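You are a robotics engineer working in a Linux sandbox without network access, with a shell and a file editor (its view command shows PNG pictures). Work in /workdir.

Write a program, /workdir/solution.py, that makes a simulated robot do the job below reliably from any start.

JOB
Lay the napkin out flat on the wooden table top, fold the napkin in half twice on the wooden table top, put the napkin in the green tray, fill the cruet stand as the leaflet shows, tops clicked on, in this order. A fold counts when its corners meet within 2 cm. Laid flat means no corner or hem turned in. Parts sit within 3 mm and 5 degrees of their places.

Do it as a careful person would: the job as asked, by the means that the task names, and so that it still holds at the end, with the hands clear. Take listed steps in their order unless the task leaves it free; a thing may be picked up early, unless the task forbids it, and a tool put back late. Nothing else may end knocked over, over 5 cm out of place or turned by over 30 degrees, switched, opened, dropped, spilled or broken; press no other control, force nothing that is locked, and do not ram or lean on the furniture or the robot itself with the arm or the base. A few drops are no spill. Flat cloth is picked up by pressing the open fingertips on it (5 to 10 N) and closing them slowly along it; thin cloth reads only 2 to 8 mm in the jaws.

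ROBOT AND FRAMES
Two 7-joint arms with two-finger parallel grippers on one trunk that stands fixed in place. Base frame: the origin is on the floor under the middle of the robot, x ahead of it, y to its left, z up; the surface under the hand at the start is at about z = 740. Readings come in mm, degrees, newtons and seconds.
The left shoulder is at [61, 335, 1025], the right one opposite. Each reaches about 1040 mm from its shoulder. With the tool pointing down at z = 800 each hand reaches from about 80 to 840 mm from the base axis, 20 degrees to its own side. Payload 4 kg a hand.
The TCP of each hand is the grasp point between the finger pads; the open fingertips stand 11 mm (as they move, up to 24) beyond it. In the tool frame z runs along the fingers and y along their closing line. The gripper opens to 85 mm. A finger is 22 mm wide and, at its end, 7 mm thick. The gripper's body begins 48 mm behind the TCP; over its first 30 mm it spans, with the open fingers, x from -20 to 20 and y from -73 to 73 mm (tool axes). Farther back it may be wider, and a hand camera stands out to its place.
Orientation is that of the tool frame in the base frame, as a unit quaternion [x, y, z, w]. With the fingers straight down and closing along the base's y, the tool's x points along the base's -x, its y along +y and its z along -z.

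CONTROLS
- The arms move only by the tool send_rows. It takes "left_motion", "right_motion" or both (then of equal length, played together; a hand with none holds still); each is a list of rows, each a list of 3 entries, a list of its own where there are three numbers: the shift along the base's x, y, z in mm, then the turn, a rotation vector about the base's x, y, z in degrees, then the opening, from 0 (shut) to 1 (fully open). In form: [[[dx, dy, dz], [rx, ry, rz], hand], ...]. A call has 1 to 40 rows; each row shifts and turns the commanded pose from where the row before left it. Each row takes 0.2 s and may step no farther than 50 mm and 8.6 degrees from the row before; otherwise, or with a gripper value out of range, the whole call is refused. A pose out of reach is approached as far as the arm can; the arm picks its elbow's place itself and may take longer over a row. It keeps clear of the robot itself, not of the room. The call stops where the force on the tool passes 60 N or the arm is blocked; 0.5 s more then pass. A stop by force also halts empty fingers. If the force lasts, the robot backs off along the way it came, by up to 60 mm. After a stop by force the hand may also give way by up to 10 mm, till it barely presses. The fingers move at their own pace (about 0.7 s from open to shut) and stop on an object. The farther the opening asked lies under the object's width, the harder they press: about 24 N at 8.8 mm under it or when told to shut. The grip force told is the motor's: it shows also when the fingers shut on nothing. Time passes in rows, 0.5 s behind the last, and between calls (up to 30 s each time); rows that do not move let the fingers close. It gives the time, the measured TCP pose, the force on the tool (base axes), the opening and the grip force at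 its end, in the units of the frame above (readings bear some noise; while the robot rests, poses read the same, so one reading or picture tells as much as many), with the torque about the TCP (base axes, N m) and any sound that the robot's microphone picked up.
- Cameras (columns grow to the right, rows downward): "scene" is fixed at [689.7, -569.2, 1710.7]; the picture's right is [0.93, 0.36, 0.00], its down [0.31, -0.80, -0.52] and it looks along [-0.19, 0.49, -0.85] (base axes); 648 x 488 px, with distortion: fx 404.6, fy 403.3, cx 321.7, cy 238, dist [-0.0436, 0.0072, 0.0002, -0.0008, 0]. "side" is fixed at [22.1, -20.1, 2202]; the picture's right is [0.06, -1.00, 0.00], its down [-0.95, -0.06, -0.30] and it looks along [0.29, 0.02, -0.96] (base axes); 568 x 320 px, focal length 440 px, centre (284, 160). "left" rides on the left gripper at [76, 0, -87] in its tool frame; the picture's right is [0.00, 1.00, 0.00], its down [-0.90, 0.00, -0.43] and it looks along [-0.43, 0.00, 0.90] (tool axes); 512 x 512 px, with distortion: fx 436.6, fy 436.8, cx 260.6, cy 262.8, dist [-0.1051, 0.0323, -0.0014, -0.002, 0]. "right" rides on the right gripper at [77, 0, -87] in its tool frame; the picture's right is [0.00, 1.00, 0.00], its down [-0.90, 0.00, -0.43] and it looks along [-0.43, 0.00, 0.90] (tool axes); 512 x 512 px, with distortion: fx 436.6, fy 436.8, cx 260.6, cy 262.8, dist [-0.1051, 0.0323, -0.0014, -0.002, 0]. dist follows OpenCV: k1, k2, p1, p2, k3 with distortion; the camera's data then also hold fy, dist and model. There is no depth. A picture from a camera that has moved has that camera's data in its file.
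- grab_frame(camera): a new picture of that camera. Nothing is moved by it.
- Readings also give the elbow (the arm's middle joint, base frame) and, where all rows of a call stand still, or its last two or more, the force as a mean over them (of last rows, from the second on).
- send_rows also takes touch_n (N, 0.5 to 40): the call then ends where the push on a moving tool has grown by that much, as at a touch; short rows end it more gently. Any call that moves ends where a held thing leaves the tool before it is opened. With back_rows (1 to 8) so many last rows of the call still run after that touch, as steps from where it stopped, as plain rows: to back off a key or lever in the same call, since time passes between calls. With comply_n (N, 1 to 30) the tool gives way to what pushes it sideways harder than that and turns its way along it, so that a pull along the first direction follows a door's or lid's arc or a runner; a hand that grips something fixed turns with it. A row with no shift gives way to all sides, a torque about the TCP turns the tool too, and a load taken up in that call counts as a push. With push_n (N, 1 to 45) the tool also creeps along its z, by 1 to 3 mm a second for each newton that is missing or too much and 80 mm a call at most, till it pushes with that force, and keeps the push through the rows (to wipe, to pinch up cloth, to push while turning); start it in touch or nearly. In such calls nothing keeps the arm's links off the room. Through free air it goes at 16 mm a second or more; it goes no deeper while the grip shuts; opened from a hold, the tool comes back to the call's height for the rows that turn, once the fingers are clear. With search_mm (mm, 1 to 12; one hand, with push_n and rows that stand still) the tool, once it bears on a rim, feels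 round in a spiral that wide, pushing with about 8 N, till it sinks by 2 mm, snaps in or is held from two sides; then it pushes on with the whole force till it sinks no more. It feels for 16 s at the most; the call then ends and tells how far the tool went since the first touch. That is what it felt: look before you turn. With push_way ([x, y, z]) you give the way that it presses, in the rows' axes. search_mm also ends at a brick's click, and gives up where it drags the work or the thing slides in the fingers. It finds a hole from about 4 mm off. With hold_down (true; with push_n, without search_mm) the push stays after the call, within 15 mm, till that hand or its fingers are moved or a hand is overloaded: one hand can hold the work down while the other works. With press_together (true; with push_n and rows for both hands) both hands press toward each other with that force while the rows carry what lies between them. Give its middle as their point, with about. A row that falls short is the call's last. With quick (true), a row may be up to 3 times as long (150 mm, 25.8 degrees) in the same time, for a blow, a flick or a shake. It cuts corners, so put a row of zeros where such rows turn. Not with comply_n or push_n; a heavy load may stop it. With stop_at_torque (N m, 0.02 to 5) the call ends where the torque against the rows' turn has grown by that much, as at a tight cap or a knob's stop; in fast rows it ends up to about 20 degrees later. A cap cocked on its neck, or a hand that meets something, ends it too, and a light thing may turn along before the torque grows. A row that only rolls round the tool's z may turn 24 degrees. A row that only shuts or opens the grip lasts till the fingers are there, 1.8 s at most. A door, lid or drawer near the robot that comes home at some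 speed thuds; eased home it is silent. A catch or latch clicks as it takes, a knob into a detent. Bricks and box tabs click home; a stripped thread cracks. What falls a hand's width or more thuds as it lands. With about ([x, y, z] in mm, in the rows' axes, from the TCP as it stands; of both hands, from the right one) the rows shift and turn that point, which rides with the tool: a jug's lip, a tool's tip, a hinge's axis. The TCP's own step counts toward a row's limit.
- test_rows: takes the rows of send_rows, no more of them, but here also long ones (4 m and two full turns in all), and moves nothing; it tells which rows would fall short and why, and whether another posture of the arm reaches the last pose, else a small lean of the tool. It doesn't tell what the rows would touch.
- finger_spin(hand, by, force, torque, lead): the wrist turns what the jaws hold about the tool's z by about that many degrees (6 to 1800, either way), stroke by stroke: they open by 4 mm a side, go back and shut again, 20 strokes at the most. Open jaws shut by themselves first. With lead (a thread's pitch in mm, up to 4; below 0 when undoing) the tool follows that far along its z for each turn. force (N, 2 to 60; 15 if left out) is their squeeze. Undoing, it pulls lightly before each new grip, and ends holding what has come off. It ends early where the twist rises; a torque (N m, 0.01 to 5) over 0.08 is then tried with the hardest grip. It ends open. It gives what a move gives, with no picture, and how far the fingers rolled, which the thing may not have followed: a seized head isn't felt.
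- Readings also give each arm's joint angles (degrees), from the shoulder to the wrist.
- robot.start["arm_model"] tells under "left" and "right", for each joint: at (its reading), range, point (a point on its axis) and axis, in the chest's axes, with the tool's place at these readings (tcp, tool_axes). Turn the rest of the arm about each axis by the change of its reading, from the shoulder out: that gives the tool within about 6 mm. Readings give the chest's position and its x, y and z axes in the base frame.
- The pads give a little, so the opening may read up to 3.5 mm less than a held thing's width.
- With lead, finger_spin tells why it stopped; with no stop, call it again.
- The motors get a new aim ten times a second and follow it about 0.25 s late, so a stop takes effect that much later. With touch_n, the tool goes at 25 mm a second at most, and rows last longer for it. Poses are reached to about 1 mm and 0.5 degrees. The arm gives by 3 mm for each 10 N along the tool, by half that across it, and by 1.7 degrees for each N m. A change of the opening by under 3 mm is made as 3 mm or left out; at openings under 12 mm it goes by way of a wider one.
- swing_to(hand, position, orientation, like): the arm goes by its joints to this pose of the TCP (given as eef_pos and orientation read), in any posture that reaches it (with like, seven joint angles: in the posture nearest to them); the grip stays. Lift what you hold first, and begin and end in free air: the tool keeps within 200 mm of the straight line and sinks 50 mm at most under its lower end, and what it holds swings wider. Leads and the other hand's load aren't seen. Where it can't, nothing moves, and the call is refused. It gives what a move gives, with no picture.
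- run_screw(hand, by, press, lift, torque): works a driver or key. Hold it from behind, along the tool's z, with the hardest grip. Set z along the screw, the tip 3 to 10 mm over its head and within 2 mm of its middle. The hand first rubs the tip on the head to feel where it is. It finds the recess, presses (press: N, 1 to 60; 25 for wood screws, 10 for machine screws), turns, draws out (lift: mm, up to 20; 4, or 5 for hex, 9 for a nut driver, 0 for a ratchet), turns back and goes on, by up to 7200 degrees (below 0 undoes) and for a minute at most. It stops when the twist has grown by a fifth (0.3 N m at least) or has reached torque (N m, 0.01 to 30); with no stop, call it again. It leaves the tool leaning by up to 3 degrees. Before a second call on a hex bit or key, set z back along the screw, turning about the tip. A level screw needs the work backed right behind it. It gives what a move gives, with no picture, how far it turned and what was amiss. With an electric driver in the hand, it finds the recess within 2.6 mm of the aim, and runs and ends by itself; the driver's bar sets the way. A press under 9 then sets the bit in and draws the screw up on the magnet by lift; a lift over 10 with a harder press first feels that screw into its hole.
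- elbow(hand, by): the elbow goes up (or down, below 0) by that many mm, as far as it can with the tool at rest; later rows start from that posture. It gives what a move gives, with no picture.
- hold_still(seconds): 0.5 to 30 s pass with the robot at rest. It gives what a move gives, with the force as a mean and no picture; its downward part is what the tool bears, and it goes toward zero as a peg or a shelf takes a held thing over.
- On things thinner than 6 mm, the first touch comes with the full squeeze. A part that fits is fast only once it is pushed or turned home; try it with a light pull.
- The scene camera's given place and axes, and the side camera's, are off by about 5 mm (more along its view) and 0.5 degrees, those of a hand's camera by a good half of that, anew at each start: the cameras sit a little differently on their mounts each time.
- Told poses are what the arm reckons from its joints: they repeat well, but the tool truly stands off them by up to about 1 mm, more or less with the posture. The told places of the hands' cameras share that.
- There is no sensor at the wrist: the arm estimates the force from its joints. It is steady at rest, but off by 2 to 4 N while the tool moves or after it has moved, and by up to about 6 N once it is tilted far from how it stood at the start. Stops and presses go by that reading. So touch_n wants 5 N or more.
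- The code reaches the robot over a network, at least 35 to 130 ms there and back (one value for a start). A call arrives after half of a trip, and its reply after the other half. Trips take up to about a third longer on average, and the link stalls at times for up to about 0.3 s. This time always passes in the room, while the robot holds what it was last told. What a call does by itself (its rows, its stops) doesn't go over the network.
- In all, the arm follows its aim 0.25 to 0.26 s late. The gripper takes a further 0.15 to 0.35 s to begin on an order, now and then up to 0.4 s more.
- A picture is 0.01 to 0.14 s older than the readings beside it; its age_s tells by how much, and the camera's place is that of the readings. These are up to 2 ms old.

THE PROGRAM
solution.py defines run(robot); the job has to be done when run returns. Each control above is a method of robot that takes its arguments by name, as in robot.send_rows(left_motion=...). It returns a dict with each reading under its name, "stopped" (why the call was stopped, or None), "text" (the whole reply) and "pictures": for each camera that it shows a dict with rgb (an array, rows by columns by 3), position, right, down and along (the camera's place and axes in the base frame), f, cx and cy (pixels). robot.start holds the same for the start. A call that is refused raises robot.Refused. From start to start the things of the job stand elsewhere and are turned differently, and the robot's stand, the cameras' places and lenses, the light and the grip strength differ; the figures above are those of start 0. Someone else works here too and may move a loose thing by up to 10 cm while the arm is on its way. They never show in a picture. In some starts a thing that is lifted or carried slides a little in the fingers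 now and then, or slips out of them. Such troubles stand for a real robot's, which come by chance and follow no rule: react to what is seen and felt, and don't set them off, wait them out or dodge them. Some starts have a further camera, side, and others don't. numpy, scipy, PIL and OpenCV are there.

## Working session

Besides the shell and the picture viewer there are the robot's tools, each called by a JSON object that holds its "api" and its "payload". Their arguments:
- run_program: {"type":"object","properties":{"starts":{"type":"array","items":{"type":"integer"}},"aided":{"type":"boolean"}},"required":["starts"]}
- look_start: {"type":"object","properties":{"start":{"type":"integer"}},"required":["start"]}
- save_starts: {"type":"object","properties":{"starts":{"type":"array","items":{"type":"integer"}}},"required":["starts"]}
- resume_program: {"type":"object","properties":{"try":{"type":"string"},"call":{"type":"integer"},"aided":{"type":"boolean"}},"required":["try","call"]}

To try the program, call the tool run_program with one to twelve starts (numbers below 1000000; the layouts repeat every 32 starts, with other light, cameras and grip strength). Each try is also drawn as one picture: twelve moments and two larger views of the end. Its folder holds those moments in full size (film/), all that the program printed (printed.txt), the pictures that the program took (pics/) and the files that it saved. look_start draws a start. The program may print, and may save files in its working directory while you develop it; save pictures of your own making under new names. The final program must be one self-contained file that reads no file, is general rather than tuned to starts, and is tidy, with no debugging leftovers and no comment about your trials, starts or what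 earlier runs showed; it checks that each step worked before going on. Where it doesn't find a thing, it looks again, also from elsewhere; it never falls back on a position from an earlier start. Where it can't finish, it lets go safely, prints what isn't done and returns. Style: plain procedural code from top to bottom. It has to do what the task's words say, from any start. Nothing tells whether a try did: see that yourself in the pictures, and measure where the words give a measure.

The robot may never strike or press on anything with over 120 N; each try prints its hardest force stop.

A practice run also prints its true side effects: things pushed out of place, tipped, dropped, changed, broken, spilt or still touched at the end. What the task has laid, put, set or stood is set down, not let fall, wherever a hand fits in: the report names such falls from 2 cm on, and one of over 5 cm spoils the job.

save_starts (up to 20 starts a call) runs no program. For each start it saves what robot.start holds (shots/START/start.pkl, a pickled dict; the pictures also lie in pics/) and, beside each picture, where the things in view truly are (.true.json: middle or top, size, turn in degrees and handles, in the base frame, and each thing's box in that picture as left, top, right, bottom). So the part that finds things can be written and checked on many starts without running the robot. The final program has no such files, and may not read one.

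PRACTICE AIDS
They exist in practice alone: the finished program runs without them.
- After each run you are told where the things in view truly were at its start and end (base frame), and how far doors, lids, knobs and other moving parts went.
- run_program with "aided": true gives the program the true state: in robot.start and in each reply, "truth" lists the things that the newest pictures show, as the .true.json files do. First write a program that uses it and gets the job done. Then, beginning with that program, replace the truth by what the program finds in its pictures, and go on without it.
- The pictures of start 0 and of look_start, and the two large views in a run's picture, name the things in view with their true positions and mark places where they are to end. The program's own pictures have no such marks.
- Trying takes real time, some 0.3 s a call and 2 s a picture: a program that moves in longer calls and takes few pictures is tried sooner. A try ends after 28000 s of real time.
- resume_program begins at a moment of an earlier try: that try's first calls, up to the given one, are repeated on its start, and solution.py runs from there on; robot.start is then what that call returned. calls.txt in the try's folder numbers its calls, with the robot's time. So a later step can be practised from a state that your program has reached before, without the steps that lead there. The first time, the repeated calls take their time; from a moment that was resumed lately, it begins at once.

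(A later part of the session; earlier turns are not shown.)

```bash
cd /workdir; cat dev/p7_napkin.py
```

```text
# ---------------------------------------------------------------- handling the napkin

SIDE = {"left": 1, "right": -1}
FINGERS = 24.0
# Where the fingers pinch a corner: along the hem between the hands, and in from it.
CORNER_PINCH = [37.0, 15.0]
PINCH_WIDTH = 44
# How the shut fingertips run to open a corner that is turned under: out from its hinge, and up from the table.
ROLL_BACK = [(13, 2.4), (-1, 2.4), (-8, 11), (-17, 18), (-31, 17), (-39, 11)]
WIPE_OUT = [(-63, 32), (-83, 32), (-88, 3.4), (13, 3.4)]
# The corners of a fold have to lie closer together than this, as the outline shows them.
CORNERS_MEET = 18.0
# How the flap's hinge runs to the hem when the strip's end is stood up, and the least that the jaws read on two layers.
FLAP_ANGLE, TWO_LAYERS = 60.0, 1.4
# The heading, from the tray's own, along which the napkin is drawn in: near the tray's diagonal, but clear of the leaflet.
TRAY_APPROACH = 122.0
MOST_PASSES, MOST_FOLDS = 20, 8


def near_edge():
    return state["board"]["foot"][0] + TABLE_MIDDLE[0] - TABLE_SIZE[0] / 2


def far_edge(y):
    """How far from the robot the spread napkin can lie before it meets the leaflet."""
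    x, far_hem = 900.0, np.array([(0, y + side * NAPKIN / 2, TABLE) for side in (1, -1)])
    while local(state["leaflet"], far_hem + [x, 0, 0])[:, 0].max() > 0:
        x -= 4
    return x


def work_middle():
    """The middle of the free strip between the board, the tray, the leaflet and the table's near edge."""
    board, tray = state["board"]["foot"], state["tray"]
    tray_side = tray["foot"][1] - TRAY[0] / np.sqrt(2) * np.cos(np.radians(abs(wrap(tray["yaw"], 90)) - 45))
    y = (board[1] + BOARD[1] / 2 + tray_side) / 2
    return np.array([min(max(470.0, near_edge() + NAPKIN / 2 + 55), far_edge(y) - NAPKIN / 2 - 40), y])


def see_napkin(place, z=TABLE + 1):
    """The whole napkin as the left camera sees it from above; it is searched for if it is not at the place."""
    if distance(position("right"), REST["right"]) > 5:
        rest("right")
    elsewhere = [work_middle() + offset for offset in ((0, 0), (0, 300), (0, -200))]
    for _ in range(7):
        picture = view_from("left", place - [45, 0], 520, 0.0)
        shape = napkin_shape([picture], place, z)
        if shape is None:
            place = elsewhere[0]
            elsewhere = elsewhere[1:] + [place]
            continue
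        shape["picture"] = picture
        middle = (shape["outline"].min(0) + shape["outline"].max(0)) / 2
        around = np.c_[shape["outline"], 0 * shape["outline"][:, 0] + z][:, None] + np.mgrid[-9:10:18, -9:10:18, :1].reshape(3, -1).T
        if distance(middle, place) < 25 or distance(middle, place) < 90 and sample(picture["clear"], project(picture, around)).min() > 0.5:
            return shape
        place = middle
    raise Unfinished("the napkin was not found")


def tip_pose(hand, tip, yaw, pitch=0.0, roll=0.0, fingers=FINGERS):
    """The pose with the fingertips' lowest edge at a point, leaning as much more as the arm's reach asks."""
    way = outward = direction(bearing(hand, tip))
    if abs(direction(yaw) @ outward) > 0.6 and tip[2] < TABLE + 40:
        way = direction(yaw)
    elif tip[0] < 420 and tip[2] > TABLE + 120 and distance(tip, SHOULDER[hand]) < 520:
        way = direction(0)
    for more in sorted(range(-48, 49, 2), key=abs) + [0]:
        axes = tool_axes(yaw, direction(yaw) * pitch + direction(yaw + 90) * roll + way * more)
        point = tip - axes[:, 2] * fingers + UP * 11 * abs(axes[2, 0])
        if wrist_in_range(hand, point, axes):
            break
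    return point, axes


def fingertips(hand):
    return position(hand) + orientation(hand)[:, 2] * FINGERS


def pair_at(middle, z, angle, span, turns, fingers=FINGERS):
    """Poses of both hands, `span` apart on a line that runs toward the left one; turns are (yaw off the line, pitch, roll)."""
    return {hand: tip_pose(hand, at_height(middle + direction(angle) * SIDE[hand] * span / 2, z),
                           angle + turns[hand][0], *turns[hand][1:], fingers=fingers) for hand in turns}


def gap_between(poses, width):
    balls = hand_balls(width)
    left, right = (poses[hand][0] + balls[:, :3] @ poses[hand][1].T for hand in HANDS)
    return float((np.linalg.norm(left[:, None] - right, axis=2) - balls[:, 3] - balls[:, 3:]).min())


def strain(hand, pose, width):
    """How awkward a pose is for an arm: its lean, its wrist's turn and how near it comes to things."""
    yaw, lean = yaw_and_lean(pose[1])
    swing = abs(wrap(yaw - bearing(hand, pose[0])))
    return (np.linalg.norm(lean) / 12 + max(swing - 130, 0) ** 2 / 150 + max(5 - hand_room([pose], width), 0)
            + 50 * (not wrist_in_range(hand, *pose)))


def plan_pair(stages, span, yaws, width, roll=0.0):
    """The least awkward turns for both hands through stages (middle, z, angle), the first of them on the cloth, and their cost."""
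    options = {hand: [] for hand in HANDS}
    for hand in HANDS:
        for yaw in yaws[hand]:
            for pitch in range(-24, 25, 6):
                turns = (yaw, pitch, roll * np.sin(np.radians(yaw + 90)))
                poses = [pair_at(*stage, span, {hand: turns})[hand] for stage in stages]
                askew = abs(poses[0][1][2, 1]) * 57 - abs(roll)
                cost = np.mean([strain(hand, pose, width * (pose is poses[0])) for pose in poses]) + abs(askew)
                options[hand].append((cost, turns, poses))
    plans = [(left[0] + right[0] + max(38 - min(gap_between(dict(zip(HANDS, poses)), width) for poses in zip(left[2], right[2])), 0) / 4,
              {"left": left[1], "right": right[1]}) for left in options["left"] for right in options["right"]]
    return min(plans, key=lambda plan: plan[0])


def come_over(poses, width, height):
    """Brings the hands to a height over poses, round each other and the things. False if the arms cannot get there."""
    over = {hand: (point + UP * height, axes) for hand, (point, axes) in poses.items()}
    ways = []
    for hand in poses:
        state["grip"][hand] = width
        raise_elbow(hand)
    for level, aside in ((0, 0), (910, 0), (910, 70), (910, 150), (980, 150), (980, 240)):
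        stops = [{hand: eased(hand, at_height(point + [0, SIDE[hand] * aside, 0], max(point[2], level)), axes)
                  for hand, (point, axes) in ends.items()}
                 for ends in ({hand: (position(hand), orientation(hand)) for hand in poses}, over)]
        paths = route(stops + [over], 42)
        room = min(hand_room(path, width) for path in paths.values())
        if len(poses) == 2:
            room = min(room, *(gap_between(dict(zip(paths, both)), width) - 30 for both in zip(*paths.values())))
        ways.append((-min(room, 12) // 3, len(ways), paths))
    for _, _, paths in sorted(ways):
        if in_reach({hand: paths[hand] + [poses[hand]] for hand in poses}):
            return not follow(paths)
    return False


def holding(hands=HANDS):
    return all(opening(hand) > 0.7 for hand in hands)


def clear_off(hands=HANDS):
    """Opens the fingers a little and lifts them off the cloth."""
    set_grip(hands, [12, 24])
    follow(path_to({hand: eased(hand, position(hand) + UP * 90, orientation(hand)) for hand in hands}, 25))


def slide_fingers(ways, widths, force):
    """Takes pressed fingers through openings while each hand moves its way by half of the change, so one finger stays put."""
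    start = state["grip"][next(iter(ways))]
    steps = np.abs(np.diff([start, *widths])) / 2
    state["grip"].update({hand: float(widths[-1]) for hand in ways})
    send({f"{hand}_motion": [[[*(way * step).tolist(), 0.0], [0.0, 0.0, 0.0], float(width) / FULL_OPENING]
                             for step, width in zip(steps, widths)] for hand, way in ways.items()}, push_n=force)


def pinch_up(poses, width, way=np.zeros(2), force=8):
    """Presses the open fingertips on the cloth under them and closes them along it."""
    hands = list(poses)
    follow(path_to({hand: (point - axes[:, 2] * 6, axes) for hand, (point, axes) in poses.items()}, 8), touch_n=12)
    set_grip(hands, [width] * (force - 1), push_n=force)
    slide_fingers({hand: way for hand in hands}, np.linspace(width, 0, 6)[1:], force - 1)
    shift(hands, UP * 12, 10)


def pinch(poses, width, way=np.zeros(2)):
    """Pinches the cloth at the poses, wider where it slides out. True if each hand then holds it; if not, all have let go."""
    if not come_over(poses, width, 50):
        return False
    pinch_up(poses, width, way)
    missed = {hand: pose for hand, pose in poses.items() if not holding([hand])}
    if missed:
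        set_grip(missed, [width + 10])
        pinch_up(missed, width + 10, way)
    held = holding(poses)
    if not held:
        clear_off(list(poses))
    return held


def lay_down(start, end, floor, hang, angle, span, turns):
    """Lowers hanging cloth along a curve that brushes its hem back on the table and keeps it drawn out behind the hands."""
    shares = np.linspace(0, 1, int(distance(start, end) / 13))
    heights = floor + 6 + hang * (1 - shares ** 1.6) + 24 * np.maximum(1 - shares / 0.2, 0) ** 2
    stops = [pair_at(start + (end - start) * share, z, angle, span, turns) for share, z in zip(shares, heights)]
    follow(route(stops[:1], 20))
    if follow(route(stops[1:])):
        follow(route(stops[-1:], 15), touch_n=15)


def laying_line(way):
    """Where the hands begin and end as they lay the napkin down away from the robot (1) or toward it (-1)."""
    x, y = work_middle()
    end = x + NAPKIN / 2 - CORNER_PINCH[1] if way > 0 else max(near_edge() + 34, 245)
    start = max(end - 390, 235) if way > 0 else min(end + 390, far_edge(y) - 8)
    return np.array([start, y]), np.array([end, y])


def hold_at(shape, point, along, inward, worth, red=None):
    """A place to pinch along a hem. It is worth less on a fold or where the cloth stands up: layers that are pinched together cling."""
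    patch = point + np.mgrid[-30:31:4, -13:-2:5].reshape(2, -1).T @ np.array([along, inward])
    worth -= 1.6 * max(0.85 - hem_match(shape["picture"], point - inward * CORNER_PINCH[1], along, inward), 0)
    return {"point": point, "along": along, "inward": inward, "red": red, "worth": worth - np.clip(0.04 * (bulge(shape, patch) - 4), 0, 0.3)}


def possible_holds(shape):
    """Corners and stretches of the outline, each as held for the hem that leaves it anticlockwise and for the one that leaves clockwise."""
    holds, line = [], shape["outline"]
    for corner in true_corners(shape):
        hems = [corner["hems"], corner["hems"][::-1]]
        least = min(hem_match(shape["picture"], corner["point"] + 24 * along, along, inward) for along, inward in hems)
        if corner["score"] > 0.27:
            worth = 0.75 + min(corner["score"], 0.6) / 2 - max(0.75 - least, 0)
            holds.append([hold_at(shape, corner["point"] + CORNER_PINCH @ axes, *axes, worth, red)
                          for axes, red in zip(hems, (corner["red"], corner["red"][::-1]))])
    for behind, point, ahead in zip(*(np.roll(line, step, axis=0)[::16] for step in (28, 0, -28))):
        along, middle = unit(ahead - behind), (ahead + behind) / 2
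        inward = direction(heading(along) + 90)
        holds.append([hold_at(shape, (middle + point) / 2 + inward * CORNER_PINCH[1], sense * along, inward, 0.6 - distance(point, middle) / 40)
                      for sense in (1, -1)])
    return holds


def fetch_napkin(shape):
    """Lifts the napkin with one hand off whatever it lies on and lays it lengthwise in the free strip."""
    ways = []
    for hold, _ in possible_holds(shape):
        on_tray = np.abs(local(state["tray"], at_height(hold["point"], 0))[:2]).max() < TRAY[0] / 2
        tip, worth = at_height(hold["point"], floor_at(hold["point"]) + 5 * on_tray), hold["worth"] + 0.08 * state["random"].normal()
        for hand in HANDS:
            for way in (1, -1):
                yaw = heading(-way * hold["inward"])
                ways.append((strain(hand, tip_pose(hand, tip, yaw), PINCH_WIDTH) + (hand == "right") - 15 * worth, hand, tip, yaw, way))
    _, hand, tip, yaw, way = min(ways, key=lambda entry: entry[0])
    if hand == "right":
        rest("left")
    if pinch({hand: tip_pose(hand, tip, yaw)}, PINCH_WIDTH):
        turns, (start, end) = {hand: (0.0, 0.0, 0.0)}, laying_line(way)
        lifted = tip[:2] + (shape["cells"].mean(0) - tip[:2]) * 0.6
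        follow(route([{hand: tip_pose(hand, at_height(lifted, TABLE + 370), yaw)}, pair_at(start, TABLE + 370, 0, 0, turns)], 35))
        lay_down(start, end, TABLE + 10, 335, 0, 0, turns)
        clear_off([hand])


def share_a_hem(first, second):
    """Whether two holds are corners whose stripes tell that one hem runs between them."""
    return bool(first["red"] and second["red"]) and first["red"][0] == second["red"][0] and first["red"][1] != second["red"][1]


def ways_to_hold(shape):
    """Pairs of places to lift the napkin by, with their worth: best are two of its corners that share a hem."""
    holds, ways = possible_holds(shape), []
    for first, _ in holds:
        for _, second in holds:
            between = second["point"] - first["point"]
            if 135 < np.linalg.norm(between) < NAPKIN - 40:
                facing = (first["along"] - second["along"]) @ unit(between) / 2
                worth = first["worth"] + second["worth"] + (0.3 + open_share(shape) ** 2) * facing + np.linalg.norm(between) / 600
                ways.append((worth + 0.35 * share_a_hem(first, second), first, second))
    return ways


def plan_spreading(left, right):
    """How the hands pinch at two places and which way they then draw the napkin out, and the cost of it."""
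    between = left["point"] - right["point"]
    plan = {"middle": (left["point"] + right["point"]) / 2, "angle": heading(between), "span": np.linalg.norm(between), "off": {},
            "holds": {"left": left, "right": right}}
    yaws, bulk = {}, 0.0
    for hand, hold in zip(HANDS, (left, right)):
        swing = wrap(heading(hold["along"]) + SIDE[hand] * 90 - bearing(hand, hold["point"]))
        plan["off"][hand] = np.clip(swing, -135, 135) - swing
        yaws[hand] = [bearing(hand, hold["point"]) + np.clip(swing, -135, 135) - plan["angle"]]
        bulk += hold["inward"] @ direction(heading(hold["along"]) + SIDE[hand] * 90)
    plan["way"] = 1 if bulk < -0.5 else -1
    plan["z"] = max(floor_at(left["point"]), floor_at(right["point"]))
    cost, plan["turns"] = plan_pair([(plan["middle"], plan["z"], plan["angle"])], plan["span"], yaws, PINCH_WIDTH)
    crossed = max(abs(wrap(plan["angle"] - 90)) - 95, 0)
    return cost + sum(map(abs, plan["off"].values())) / 12 + crossed / 8 + 2 * (plan["way"] < 0), plan


def choose_holds(shape, boldness):
    """The best plan to spread the napkin, or None; the bolder, the more of a chance the lesser ones get."""
    ways = [(worth + boldness * state["random"].normal(), first, second) for worth, first, second in ways_to_hold(shape)]
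< truncated lines 286-335 >
...(cost + crossed / 8, turned, turns))
    return min(plans, key=lambda plan: plan[0])


def smooth(shape, share, width):
    """Draws ridges out with the fingertips of both hands, on each line at a share of the sides where the napkin lies too narrow."""
    corners, line, pulls = as_rectangle(shape)[0], shape["outline"], 0
    for turns, place in ((0, share), (0, 1 - share), (1, share), (1, 1 - share)):
        first, second, third, fourth = np.roll(corners, turns, axis=0)
        start, end = first + (second - first) * place, fourth + (third - fourth) * place
        middle, way = (start + end) / 2, unit(end - start)
        frame = np.array([way, [-way[1], way[0]]])
        along, aside = ((line - middle) @ frame.T).T
        ends = [np.mean([along[np.argmin(np.abs(aside - finger) + 999 * (along * sense < 0))] for finger in (-width / 2, width / 2)])
                for sense in (1, -1)]
        span, middle = ends[0] - ends[1], middle + way * sum(ends) / 2
        under = [middle + (np.mgrid[-3:4:3, -4:5:4].reshape(2, -1).T + [sense * (span / 2 - 7), finger]) @ frame
                 for sense in (1, -1) for finger in (-width / 2 - 3, width / 2 + 3)]
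        if span > NAPKIN - 7 or max(bulge(shape, patch, 50) for patch in under) > 8:
            continue
        inset = width / 15
        _, ((_, _, angle),), hands = both_ways([(middle, TABLE, heading(way))], span - 2 * inset, (0, 180), width)
        over, on = (pair_at(middle, TABLE + up, angle, span - 2 * (inset + more), hands, fingertip_reach(width)) for up, more in ((20, 7), (4, 0)))
        if come_over(over, width, 25):
            follow(route([over, on], 10))
            set_grip(HANDS, [width] * 4, push_n=6)
            step = at_height(direction(angle), 0) * (NAPKIN + 4 - span) / 10
            follow({hand: [(position(hand) + SIDE[hand] * step * count, orientation(hand)) for count in range(1, 6)] for hand in HANDS}, push_n=5)
            shift(HANDS, UP * 45, 25)
            pulls += 1
    return pulls


def smooth_middle(shape):
    return smooth(shape, 0.3, FULL_OPENING)


def smooth_hems(shape):
    return smooth(shape, 0.055, 14.0)


def turn_out(shape):
    """Opens the corners that are turned under: the shut fingers roll each one back till its tip springs free, then wipe it outward."""
    corners, tries = as_rectangle(shape)[0], 0
    for corner in corners:
        hinge = shape["outline"][np.argmin(np.linalg.norm(shape["outline"] - corner, axis=1))]
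        outward = unit(unit(corner - hinge) + unit(corner - corners.mean(0)))
        if distance(hinge, corner) < 10.5 or bulge(shape, hinge - outward * 8 + np.mgrid[-4:5:2, -4:5:2].reshape(2, -1).T, 50) < 4:
            continue
        ways = []
        for hand in HANDS:
            for yaw in heading(outward) + np.array([90, -90]):
                poses = [tip_pose(hand, at_height(hinge + outward * out, TABLE + up), yaw) for out, up in ROLL_BACK + WIPE_OUT]
                poses = [{hand: (point + UP * 7 * abs(axes[2, 1]), axes)} for point, axes in poses]
                ways.append((np.mean([strain(hand, pose[hand], 0) for pose in poses]) + (hand == "right") / 4, hand, poses))
        _, hand, poses = min(ways, key=lambda way: way[0])
        rest(HANDS[hand == "left"])
        if come_over(poses[0], 0, 35):
            follow(route(poses[:1], 10), touch_n=10)
            follow(route(poses[1:len(ROLL_BACK)], 3.5))
            follow(route(poses[len(ROLL_BACK):], 7))
            withdraw(hand, 50)
            tries += 1
    return tries


def on_free_wood(shape):
    line = np.c_[shape["outline"], np.zeros(len(shape["outline"])) + TABLE]
    return board_distance(line[:, :2]).min() > -5 and room_at(line).min() > -5


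def lay_flat():
    """Works on the napkin until it lies flat on the wood. Each time that it has been spread, its small faults are tried in turn."""
    passes, misses, remedies = 0, 0, []
    while passes < MOST_PASSES:
        shape = see_napkin(work_middle())
        add_relief(shape, view_aslant("left", shape["picture"]))
        _, sides, stray = as_rectangle(shape)
        if sides.min() > NAPKIN - 50 and stray < 35:
            flat = open_share(shape) > 0.955 and nothing_turned_in(shape) and on_free_wood(shape)
            while remedies and (flat and remedies[0] is turn_out or not remedies[0](shape)):
                remedies.pop(0)
            if remedies:
                remedies.pop(0)
                continue
            if flat:
                return shape
        passes, remedies = passes + 1, [smooth_middle, turn_out, smooth_hems, turn_out, smooth_middle, smooth_hems]
        plan = misses < 3 and not in_tray(shape) and choose_holds(shape, 0.04 * min(passes - 1, 4) + 0.12 * misses)
        if plan:
            misses = 0 if spread(plan) else misses + 1
        else:
            fetch_napkin(shape)
            misses = 0
    raise Unfinished("the napkin could not be laid flat")


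def folded_to(shape, length, width):
    """Whether the napkin's outline has the size that even layers give."""
    _, sides, stray = as_rectangle(shape)
    excess = np.sort(sides) - [width, width, length, length]
    return stray < 15 and excess.min() > -16 and excess.max() < 14


def corners_meet(shape, loose=0):
    """Whether the twice folded napkin has its corners together. Those that lie apart jut from the outline as steps."""
    corners = np.roll(as_rectangle(shape)[0], -loose, axis=0)
    line = shape["outline"][np.linalg.norm(shape["outline"] - corners[0], axis=1) < 60]
    steps = line[np.argmax(line @ direction(heading(corners[0] - corners[2]) + np.array([-31, 31])), axis=0)] if len(line) else corners[:2]
    return folded_to(shape, NAPKIN / 2, NAPKIN / 2) and distance(*steps) < CORNERS_MEET


def leaning(hand, tip, yaw, lean):
    """The pose with the fingertips at a point and as much of a lean as the arm's reach allows."""
    for share in np.linspace(1, 0, 13):
        axes = tool_axes(yaw, lean * share)
        if wrist_in_range(hand, tip - axes[:, 2] * FINGERS, axes):
            return tip - axes[:, 2] * FINGERS, axes
    return tip_pose(hand, tip, yaw)


def fold_first(shape):
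    """Lifts the flat napkin by its midline and lays it down toward the left, so that the halves lie on each other.

    The left hand keeps hold of the crease's far end. Returns the strip's corners and that hand's pitch on the cloth, or None.
    """
    middle, corners = work_middle(), as_rectangle(shape)[0]
    far, near = (hem_middle(shape["picture"], *corners[pair]) for pair in ([1, 2], [3, 0]))
    centre, span, angle = (far + near) / 2, distance(far, near) - 32, heading(far - near)
    start, end = middle - [0, 145], middle + [0, 120]
    stages = [(centre, TABLE, angle), (start, TABLE + 165, 0), (end, TABLE, 0)]
    _, turns = plan_pair(stages, span, {"left": (0,), "right": (0, 180)}, 38)
    if not pinch(pair_at(*stages[0], span, turns), 38):
        return None
    pitch = yaw_and_lean(orientation("left"))[1] @ direction(angle)
    follow(route([pair_at(centre - [0, 30], TABLE + 170, angle, span, turns)], 20))
    lay_down(start, end, TABLE, 135, 0, span * 1.02, turns)
    set_grip(["right"], [12, 24])
    follow(route([{"right": (position("right") + UP * 35, orientation("right"))},
                  {"right": tip_pose("right", at_height(middle - [60, 130], TABLE + 200), 0)}], 30))
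    strip = napkin_shape([view_from("right", middle - [70, 40], 470, 0.0)], middle + [0, 60])
    if strip and holding(["left"]):
        strip["outline"] = strip["outline"][np.linalg.norm(strip["outline"] - fingertips("left")[:2], axis=1) > 45]
        corners, sides, _ = as_rectangle(strip)
        if np.abs(sides - [NAPKIN, NAPKIN / 2] * 2).max() < 14:
            return corners, pitch
    clear_off(["left"])
    return None


def take_loose_corners(angle, pitch):
    """The left hand stands the strip's far end up as a flap, and the right hand takes both of its loose corners by their faces."""
    hinge, outward, held = direction(angle + 180 - FLAP_ANGLE), direction(angle + 90 - FLAP_ANGLE), fingertips("left")[:2]
    yaw, height = angle - FLAP_ANGLE, 97.0
    foot = held - outward * height
    stops = [{"left": leaning("left", at_height(foot + outward * height * direction(90 * share)[0], TABLE + 6 + height * direction(90 * share)[1]),
                              angle - FLAP_ANGLE * share, -hinge * (FLAP_ANGLE + pitch) * share)} for share in (1 / 3, 2 / 3, 1)]
    flap = stops[-1]["left"][1] @ turn([0, -pitch, 0])
    point, axes = leaning("right", at_height(foot, TABLE + 6 + height) + flap @ [-10, -8, 122], yaw, hinge * 25)
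    state["grip"]["right"] = 60
    if travel("right", *eased("right", point - axes[:, 2] * 70 + UP * 40, axes)):
        return False
    follow(route(stops, 15))
    for deeper in (0, 8):
        follow(route([{"right": (point + axes[:, 2] * depth, axes)} for depth in (-50, deeper)], 15))
        set_grip(["right"], [40, 20, 10, 0, 0])
        if opening("right") > TWO_LAYERS:
            return True
        set_grip(["right"], [60])
    return False


def fold_second(corners, pitch):
    """Carries the strip's far end over to its near end, along a line that neither drags the lower half nor rolls the crease."""
    angle = heading(corners[1] - corners[0])
    along, across = direction(angle), direction(angle + 90)
    if take_loose_corners(angle, pitch):
        span = np.linalg.norm(fingertips("left") - fingertips("right")) - 2
        stops = []
        for far, z, yaw, outward, back in ((150, 138, -90, 58, 0), (90, 78, -130, 50, 18), (25, 17, -165, 38, 35), (10, 11, -170, 35, 35)):
            right = at_height(corners[0] + along * far + across * 15, TABLE + z)
            stops.append({"left": leaning("left", right + at_height(across * span - along * 3, 0), angle + yaw, -across * outward),
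                          "right": leaning("right", right, angle - 90, along * back + across * outward / 6)})
        follow(route(stops, 16))
    set_grip(HANDS, [8, 14])
    follow(path_to({hand: (position(hand) - orientation(hand)[:, 2] * 35, orientation(hand)) for hand in HANDS}, 10))
    clear_off()
    for hand in HANDS:
        rest(hand)
    return see_napkin(corners[0] + (along + across) * NAPKIN / 4)


def locate_tray():
    """Fixes the tray's place from above; it is looked for from farther off if it is not where it was."""
    for away, reach in ((490, 30), (600, 150), (660, 150)):
        near = state["tray"]["foot"][:2]
        tray = find_patch([view_from("left", near, away, 0.0)], "tray", TRAY, TABLE + TRAY[2] - 2, near, reach, range(-45, 45, 5))
        if tray["score"] > 0.45:
            state["tray"] = tray
            return
    raise Unfinished("the tray was not found")


def slide_pressed(place, goal, yaw, width):
    """Slides cloth along the table under the left hand's pressing fingertips, which turn from a yaw to none."""
    start, end = (tip_pose("left", at_height(xy, TABLE + 14), angle, fingers=fingertip_reach(width)) for xy, angle in ((place, yaw), (goal, 0)))
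    if come_over({"left": start}, width, 30):
        move("left", *start, speed=10)
        set_grip(["left"], [width] * 6, push_n=5)
        move("left", at_height(end[0], position("left")[2]), end[1], speed=12, push_n=5)
        shift(["left"], UP * 60, 25)


def slide_to_tray(shape):
    """Slides the folded napkin until its closed corner points into the tray."""
    corners, ahead = as_rectangle(shape)[0], wrap(state["tray"]["yaw"], 90) + TRAY_APPROACH
    goal, angle = state["tray"]["foot"][:2] - direction(ahead) * 275, ahead - heading(corners[2] - corners[0])
    while room_at(at_height(goal + direction(ahead - 90) * NAPKIN / 2.8, TABLE), ["tray"]) < 15:
        goal[0] -= 5
    slide_pressed(corners.mean(0), goal, -angle, FULL_OPENING)
    return see_napkin(goal)


def put_in_tray(shape):
    """Takes the closed corner with one finger on the napkin and one beyond it, and draws it in straight and low over the rim."""
    corners, middle, square = as_rectangle(shape)[0], state["tray"]["foot"][:2], wrap(state["tray"]["yaw"], 90)
    closed = min(corners, key=lambda corner: distance(corner, middle))
    ahead, width, inset = heading(closed - corners.mean(0)), 60, 50
    start, end = closed - direction(ahead) * inset, middle + direction(square + 137) * 76
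    pose = tip_pose("left", at_height(start + direction(ahead) * width / 2, TABLE + 2), ahead - 90, 0, -3, fingertip_reach(width))
    if not pinch({"left": pose}, width, -direction(ahead)):
        return see_napkin(corners.mean(0))
    follow(route([{"left": leaning("left", at_height(start + (end - start) * share, TABLE + z), ahead + (square + 131 - ahead) * share - 90,
                                   -direction(ahead) * back)}
                  for share, z, back in ((0.06, 45, 12), (0.2, 58, 20), (0.45, 58, 20), (0.7, 55, 20), (1, 14, 20))], 14))
    set_grip(["left"], [13, 25, 37, 37])
    withdraw("left", 80)
    return see_napkin(middle, TABLE + 9)


def in_tray(shape):
    line = np.c_[shape["outline"], np.zeros(len(shape["outline"]))]
    return np.abs(local(state["tray"], line)[:, :2]).max() < TRAY[0] / 2 - 6


def uncover_stand():
    """Draws the napkin off the stand, if it lies on it, by a flat place far from it."""
    for _ in range(4):
        shape = see_napkin(work_middle() - [0, 60])
        cells = np.c_[shape["cells"], np.zeros(len(shape["cells"]))]
        if "stand" in state and (np.abs(local(state["stand"], cells)[:, :2]).max(1) < STAND[0] / 2).sum() < 120:
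            return
        add_relief(shape, view_aslant("left", shape["picture"]))
        stand = state.get("stand", state["board"])["foot"][:2]
        hold = max((hold for pair in possible_holds(shape) for hold in pair),
                   key=lambda hold: hold["worth"] + distance(hold["point"], stand) / 300 + min(room_at(at_height(hold["point"], TABLE)), 45) / 30)
        goals = hold["point"] + np.outer(np.arange(10, 120, 10), unit(hold["point"] - stand))
        free = np.cumprod([hand_room([tip_pose("left", at_height(goal, TABLE), 0)], 14, ["stand"]) > 12 for goal in goals])
        slide_pressed(hold["point"], goals[max(free.sum() - 1, 0)], 0, 14)
        if "stand" not in state:
            rest("left")
            survey()
    rest("left")
    survey(["stand"])


def do_napkin():
    """A fold whose corners do not meet is shaken out and made anew."""
    for _ in range(MOST_FOLDS):
        strip = fold_first(lay_flat())
        if not strip:
            continue
        shape = fold_second(*strip)
        if not corners_meet(shape):
            continue
        locate_tray()
        shape = slide_to_tray(see_napkin(shape["cells"].mean(0)))
        for _ in range(3):
            if distance(shape["cells"].mean(0), state["tray"]["foot"]) > TRAY[0]:
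                shape = put_in_tray(shape)
        if in_tray(shape) and corners_meet(shape, 1):
            return
    raise Unfinished("the napkin could not be folded neatly and put in the tray")
```

```bash
cd /workdir; sed -n 284,337p dev/p7_napkin.py; cat dev/p6_cloth.py
```

```text
    """The best plan to spread the napkin, or None; the bolder, the more of a chance the lesser ones get."""
    ways = [(worth + boldness * state["random"].normal(), first, second) for worth, first, second in ways_to_hold(shape)]
    plans = []
    for worth, first, second in sorted(ways, key=lambda way: -way[0])[:60]:
        for holds in ((first, second), (second, first)):
            if holds[0]["point"][1] > holds[1]["point"][1] - 90 and all(cost > -worth for cost, _ in plans):
                cost, plan = plan_spreading(*holds)
                plans += [(cost / 15 - worth, plan)] * int(cost < 14)
    return min(plans, key=lambda entry: entry[0])[1] if plans else None


def spread(plan):
    """Lifts the napkin by two places, draws it taut and lays it down again. False if the hands found no hold."""
    span, turns, way = plan["span"], plan["turns"], plan["way"]
    if not pinch(pair_at(plan["middle"], plan["z"], plan["angle"], span, turns), PINCH_WIDTH):
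        return False
    (start, end), angle = laying_line(way), 90 + wrap(plan["angle"] - 90)
    level = {hand: np.array([plan["off"][hand] - 90, 0.0, 0.0]) for hand in HANDS}
    stops = [pair_at(plan["middle"], TABLE + 110, angle, span - 12, turns)]
    for share in (0.25, 0.5, 0.75, 1.0):
        blend = {hand: level[hand] + (1 - share) * (turns[hand] + np.array([plan["angle"] - angle, 0, 0]) - level[hand]) for hand in HANDS}
        stops.append(pair_at(plan["middle"] + (work_middle() - plan["middle"]) * share, TABLE + min(110 + 330 * share, 335),
                             angle + (90 - angle) * share, min(span - 12, span + (205 - span) * share), blend))
    follow(route(stops, 35))
    wide = np.arange(3.0, (276 - distance(*map(fingertips, HANDS))) / 2, 3.0)
    if len(wide) and holding():
        follow({hand: [(position(hand) + [0, SIDE[hand] * step, 0], orientation(hand)) for step in wide] for hand in HANDS}, touch_n=6)
    span = distance(*map(fingertips, HANDS)) - 4
    lay_down(start, end - [way * 12, 0], TABLE + 30, 254, 90, span, level)
    comb_out(end, way, span, level)
    if span < 255 and share_a_hem(*plan["holds"].values()):
        set_grip(HANDS, [0] * 4, push_n=4)
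        slide_fingers({hand: np.array([0.0, SIDE[hand]]) for hand in HANDS}, [13, 28, *[PINCH_WIDTH] * 3], 4)
    clear_off()
    return True


def comb_out(end, way, span, turns):
    """Touches down moving inward and back, which brushes the tips that hang beside the fingers outward on the table."""
    follow(route([pair_at(end - [way * back, 0], TABLE + z, 90, span - narrower, turns)
                  for back, z, narrower in ((14, 24, 10), (22, 7, 36), (22, 7, 36), (0, 7, 0))], 7))


def both_ways(stages, span, yaws, width, roll=0.0):
    """The better of the two ways to share out the ends of a line: its cost, stages and turns."""
    plans = []
    for flip in (0, 180):
        turned = [(middle, z, angle + flip) for middle, z, angle in stages]
        crossed = max(abs(wrap(turned[0][2] - 90)) - 95, 0)
        if crossed < 45:
            cost, turns = plan_pair(turned, span, dict.fromkeys(HANDS, yaws), width, roll * (1 - flip / 90))
            plans.append((cost + crossed / 8, turned, turns))
    return min(plans, key=lambda plan: plan[0])



# ---------------------------------------------------------------- seeing the napkin

# The napkin's side, its stripes and the narrower stripe along each hem.
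NAPKIN, STRIPE, HEM_STRIPE = 312.0, 14.65, 9.5


def napkin_shape(pictures, middle, z=TABLE + 1):
    """The napkin as seen from straight above: its outline, anticlockwise, and its cells of one mm. None if not in view."""
    red, places = plan_view(pictures, "red", middle, 360, z, 1)
    free = on_table(places)
    red = (free & (red > 0.5)).astype(np.uint8)
    checks = cv2.morphologyEx(red, cv2.MORPH_CLOSE, disc(31))
    cloth, pale = (plan_view(pictures, name, middle, 360, z, 1)[0] for name in ("cloth", "paleness"))
    cloth = (cloth > 0.5) & (pale > 0.7 * np.median(np.r_[pale[red > 0], 0]))
    rim = cv2.dilate(red, disc(31)) & cloth & (board_distance(places[..., :2]) > 1)
    rim[rim > 0] = room_at(places[rim > 0], ["tray"]) > 3
    count, labels, sizes, _ = cv2.connectedComponentsWithStats(cv2.morphologyEx(checks | rim, cv2.MORPH_OPEN, disc(5)))
    if count < 2 or sizes[1:, cv2.CC_STAT_AREA].max() < 5000:
        return None
    mask = ndimage.binary_fill_holes(labels == 1 + np.argmax(sizes[1:, cv2.CC_STAT_AREA]))
    border = max(cv2.findContours(mask.astype(np.uint8), cv2.RETR_EXTERNAL, cv2.CHAIN_APPROX_NONE)[0], key=len)[:, 0]
    line = ndimage.gaussian_filter1d(places[border[:, 1], border[:, 0], :2], 1.5, axis=0, mode="wrap")
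    if cv2.contourArea(line.astype(np.float32), oriented=True) < 0:
        line = line[::-1]
    return {"outline": line, "cells": places[mask][:, :2]}


def add_relief(shape, second):
    """Notes how high the napkin stands everywhere: at that level its checks agree between its picture and a second one."""
    levels, likeness = np.arange(-8.0, 56.0), []
    for z in levels:
        views = [plan_view([picture], "light", shape["cells"].mean(0), 250, TABLE + z, 2)[0] for picture in (shape["picture"], second)]
        one, other = (view - blurred(view, 2.4) for view in views)
        likeness.append(blurred(one * other, 2.4) / np.sqrt((blurred(one ** 2, 2.4) + 2e-4) * (blurred(other ** 2, 2.4) + 2e-4)))
    shape["relief"] = np.where(np.max(likeness, 0) > 0.55, levels[np.argmax(likeness, 0)], 20).astype(np.float32)
    shape["origin"] = shape["cells"].mean(0) - 250
    shape["relief"] -= min(bulge(shape, shape["cells"][::5], 5), 5)


def bulge(shape, points, percent=85):
    """How high the napkin stands at the highest of some points. A single layer lies flat; a fold stands up as a roll."""
    return float(np.percentile(sample(shape["relief"], (points - shape["origin"])[:, ::-1] / 2), percent))


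def check_likeness(redness, stripes):
    """How like each row of samples is to each of the check patterns; these are told as stripe numbers along both threads."""
    patterns = np.array([0.0, 0.4, 1.0])[(np.floor(stripes) % 2).sum(-1).astype(int)]
    redness, patterns = (layer - layer.mean(1, keepdims=True) for layer in (redness, patterns))
    return redness @ patterns.T / np.outer(np.linalg.norm(redness, axis=1) + 0.1, np.linalg.norm(patterns, axis=1))


def hem_match(picture, point, along, inward):
    """How well the napkin's edge has the stripes of a hem about a point. Along a fold they run askew or begin elsewhere."""
    patch = np.mgrid[-18:19:3, 2:23:2.5].reshape(2, -1).T
    places = point + (patch + np.array([[0, -2], [0, 0], [0, 2]])[:, None]) @ np.array([along, inward])
    redness = sample(softened(picture, "redness", 0.5), project(picture, np.insert(places, 2, TABLE + 1, axis=-1)))
    return check_likeness(redness, (patch - [0, HEM_STRIPE]) / STRIPE + np.mgrid[0:2:0.2, 0:2].reshape(2, -1).T[:, None]).max()


def corner_match(picture, values, sigma):
    """How well corners (x, y, heading of the first hem) match, for each colouring of the stripes at their two hems."""
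    steps = np.arange(2.0, 39.0, 3.0)
    patch = np.stack(np.meshgrid(steps, steps, indexing="ij"), -1).reshape(-1, 2)
    stripes = (patch - HEM_STRIPE) / STRIPE + 1 + np.array([(0, 0), (0, 1), (1, 0), (1, 1)])[:, None]
    hems = [np.vstack([np.c_[steps, 0 * steps + side], np.c_[0 * steps + side, steps]]) for side in (2.0, -2.0)]
    frames = turn(np.outer(values[:, 2], -UP))[:, :2]
    redness, inside, outside = (
        sample(softened(picture, name, sigma / 2), project(picture, np.c_[values[:, :2], 0 * values[:, 0] + TABLE + 2][:, None] + points @ frames))
        for name, points in (("redness", patch), ("cloth", hems[0]), ("cloth", hems[1])))
    return check_likeness(redness, stripes) * np.maximum((inside - outside).mean(1, keepdims=True), 0)


def corner_near(picture, point, yaw, reach):
    """The best match for a corner of the napkin near a point: its place, its two hems, their colours and its score."""
    guesses = grid_about(point, reach, 3, yaw + np.arange(-20, 21, 5))
    values, score = best_fit(lambda values, sigma: corner_match(picture, values, sigma).max(1), guesses, [1.5, 1.5, 3])
    second_is_red, first_is_red = divmod(int(corner_match(picture, values[None], 1.0).argmax()), 2)
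    return {"point": values[:2], "hems": direction(values[2] + np.array([0, 90])).T, "red": (first_is_red, second_is_red), "score": score}


def true_corners(shape):
    """The corners of the outline, each with how well it has the stripes of the napkin's own corners."""
    line = shape["outline"]
    ahead, behind = (np.roll(line, step, axis=0) - line for step in (-22, 22))
    angle = (heading(behind.T) - heading(ahead.T)) % 360
    sharpest = np.nonzero((angle == ndimage.minimum_filter1d(angle, 31, mode="wrap")) & (angle < 135))[0]
    return [corner_near(shape["picture"], line[index], heading(ahead[index]) + angle[index] / 2 - 45, 6) for index in sharpest]


def as_rectangle(shape):
    """Straight lines through the outline's four sides: their corners, anticlockwise from the near right, their lengths and its worst stray."""
    line = shape["outline"]
    corners = cv2.boxPoints(cv2.minAreaRect(line.astype(np.float32))).astype(float)
    corners = corners[np.argsort(heading((corners - corners.mean(0)).T))]
    for _ in range(3):
        sides = []
        for first, second in zip(corners, np.roll(corners, -1, axis=0)):
            along = unit(second - first)
            share, off = (line - first) @ along / distance(first, second), (line - first) @ [-along[1], along[0]]
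            near = line[(share > 0.08) & (share < 0.92) & (np.abs(off) < 40)]
            vx, vy, x, y = cv2.fitLine(np.vstack([near, first, second]).astype(np.float32), cv2.DIST_HUBER, 2, 0.01, 0.01)[:, 0]
            sides.append([vy, -vx, vy * x - vx * y])
        corners = np.array([np.linalg.lstsq(pair[:, :2], pair[:, 2], rcond=None)[0]
                            for pair in np.stack([np.roll(sides, 1, axis=0), sides], 1)])
    stray = max(abs(cv2.pointPolygonTest(corners.astype(np.float32), point.tolist(), True)) for point in line[::3])
    gaps = np.linalg.norm(line[:, None] - corners, axis=2).min(0)
    return corners, np.linalg.norm(np.roll(corners, -1, axis=0) - corners, axis=1), max(stray, gaps.max() - 3)


def open_share(shape):
    return len(shape["cells"]) / NAPKIN ** 2


def nothing_turned_in(shape):
    """Whether the spread napkin shows its own corners and hems. Opposite hems differ in colour; one turned in shows the wrong one."""
    rough = as_rectangle(shape)[0]
    corners = [corner_near(shape["picture"], point, heading(after - point), 9) for point, after in zip(rough, np.roll(rough, -1, axis=0))]
    points, reds = (np.array([corner[key] for corner in corners]) for key in ("point", "red"))
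    colours_fit = all(reds[:, 0] == np.roll(reds[:, 1], -1)) and all(reds[:, 0] != np.roll(reds[:, 0], 2))
    dent = max(cv2.pointPolygonTest(points.astype(np.float32), point.tolist(), True) for point in shape["outline"][::3])
    shortest = np.linalg.norm(points - np.roll(points, 1, axis=0), axis=1).min()
    return colours_fit and min(corner["score"] for corner in corners) > 0.22 and dent < 11 and shortest > NAPKIN - 16


def hem_middle(picture, first, second):
    """The napkin's own middle on the side from one corner to the next: the nearest place where its stripes change."""
    along, middle = unit(second - first), (first + second) / 2
    offsets, depths = np.arange(-2 * STRIPE, 2 * STRIPE, 0.5), np.arange(3, 3 + 2 * STRIPE)
    places = at_height(middle, TABLE + 1) + offsets[:, None, None] * at_height(along, 0) + depths[:, None] * np.cross(UP, at_height(along, 0))
    profile = sample(softened(picture, "redness", 0.5), project(picture, places)).mean(1)
    reddest = np.angle((profile - profile.mean()) @ np.exp(1j * np.pi * offsets / STRIPE)) * STRIPE / np.pi
    return middle + along * wrap(reddest + STRIPE / 2, STRIPE)
```

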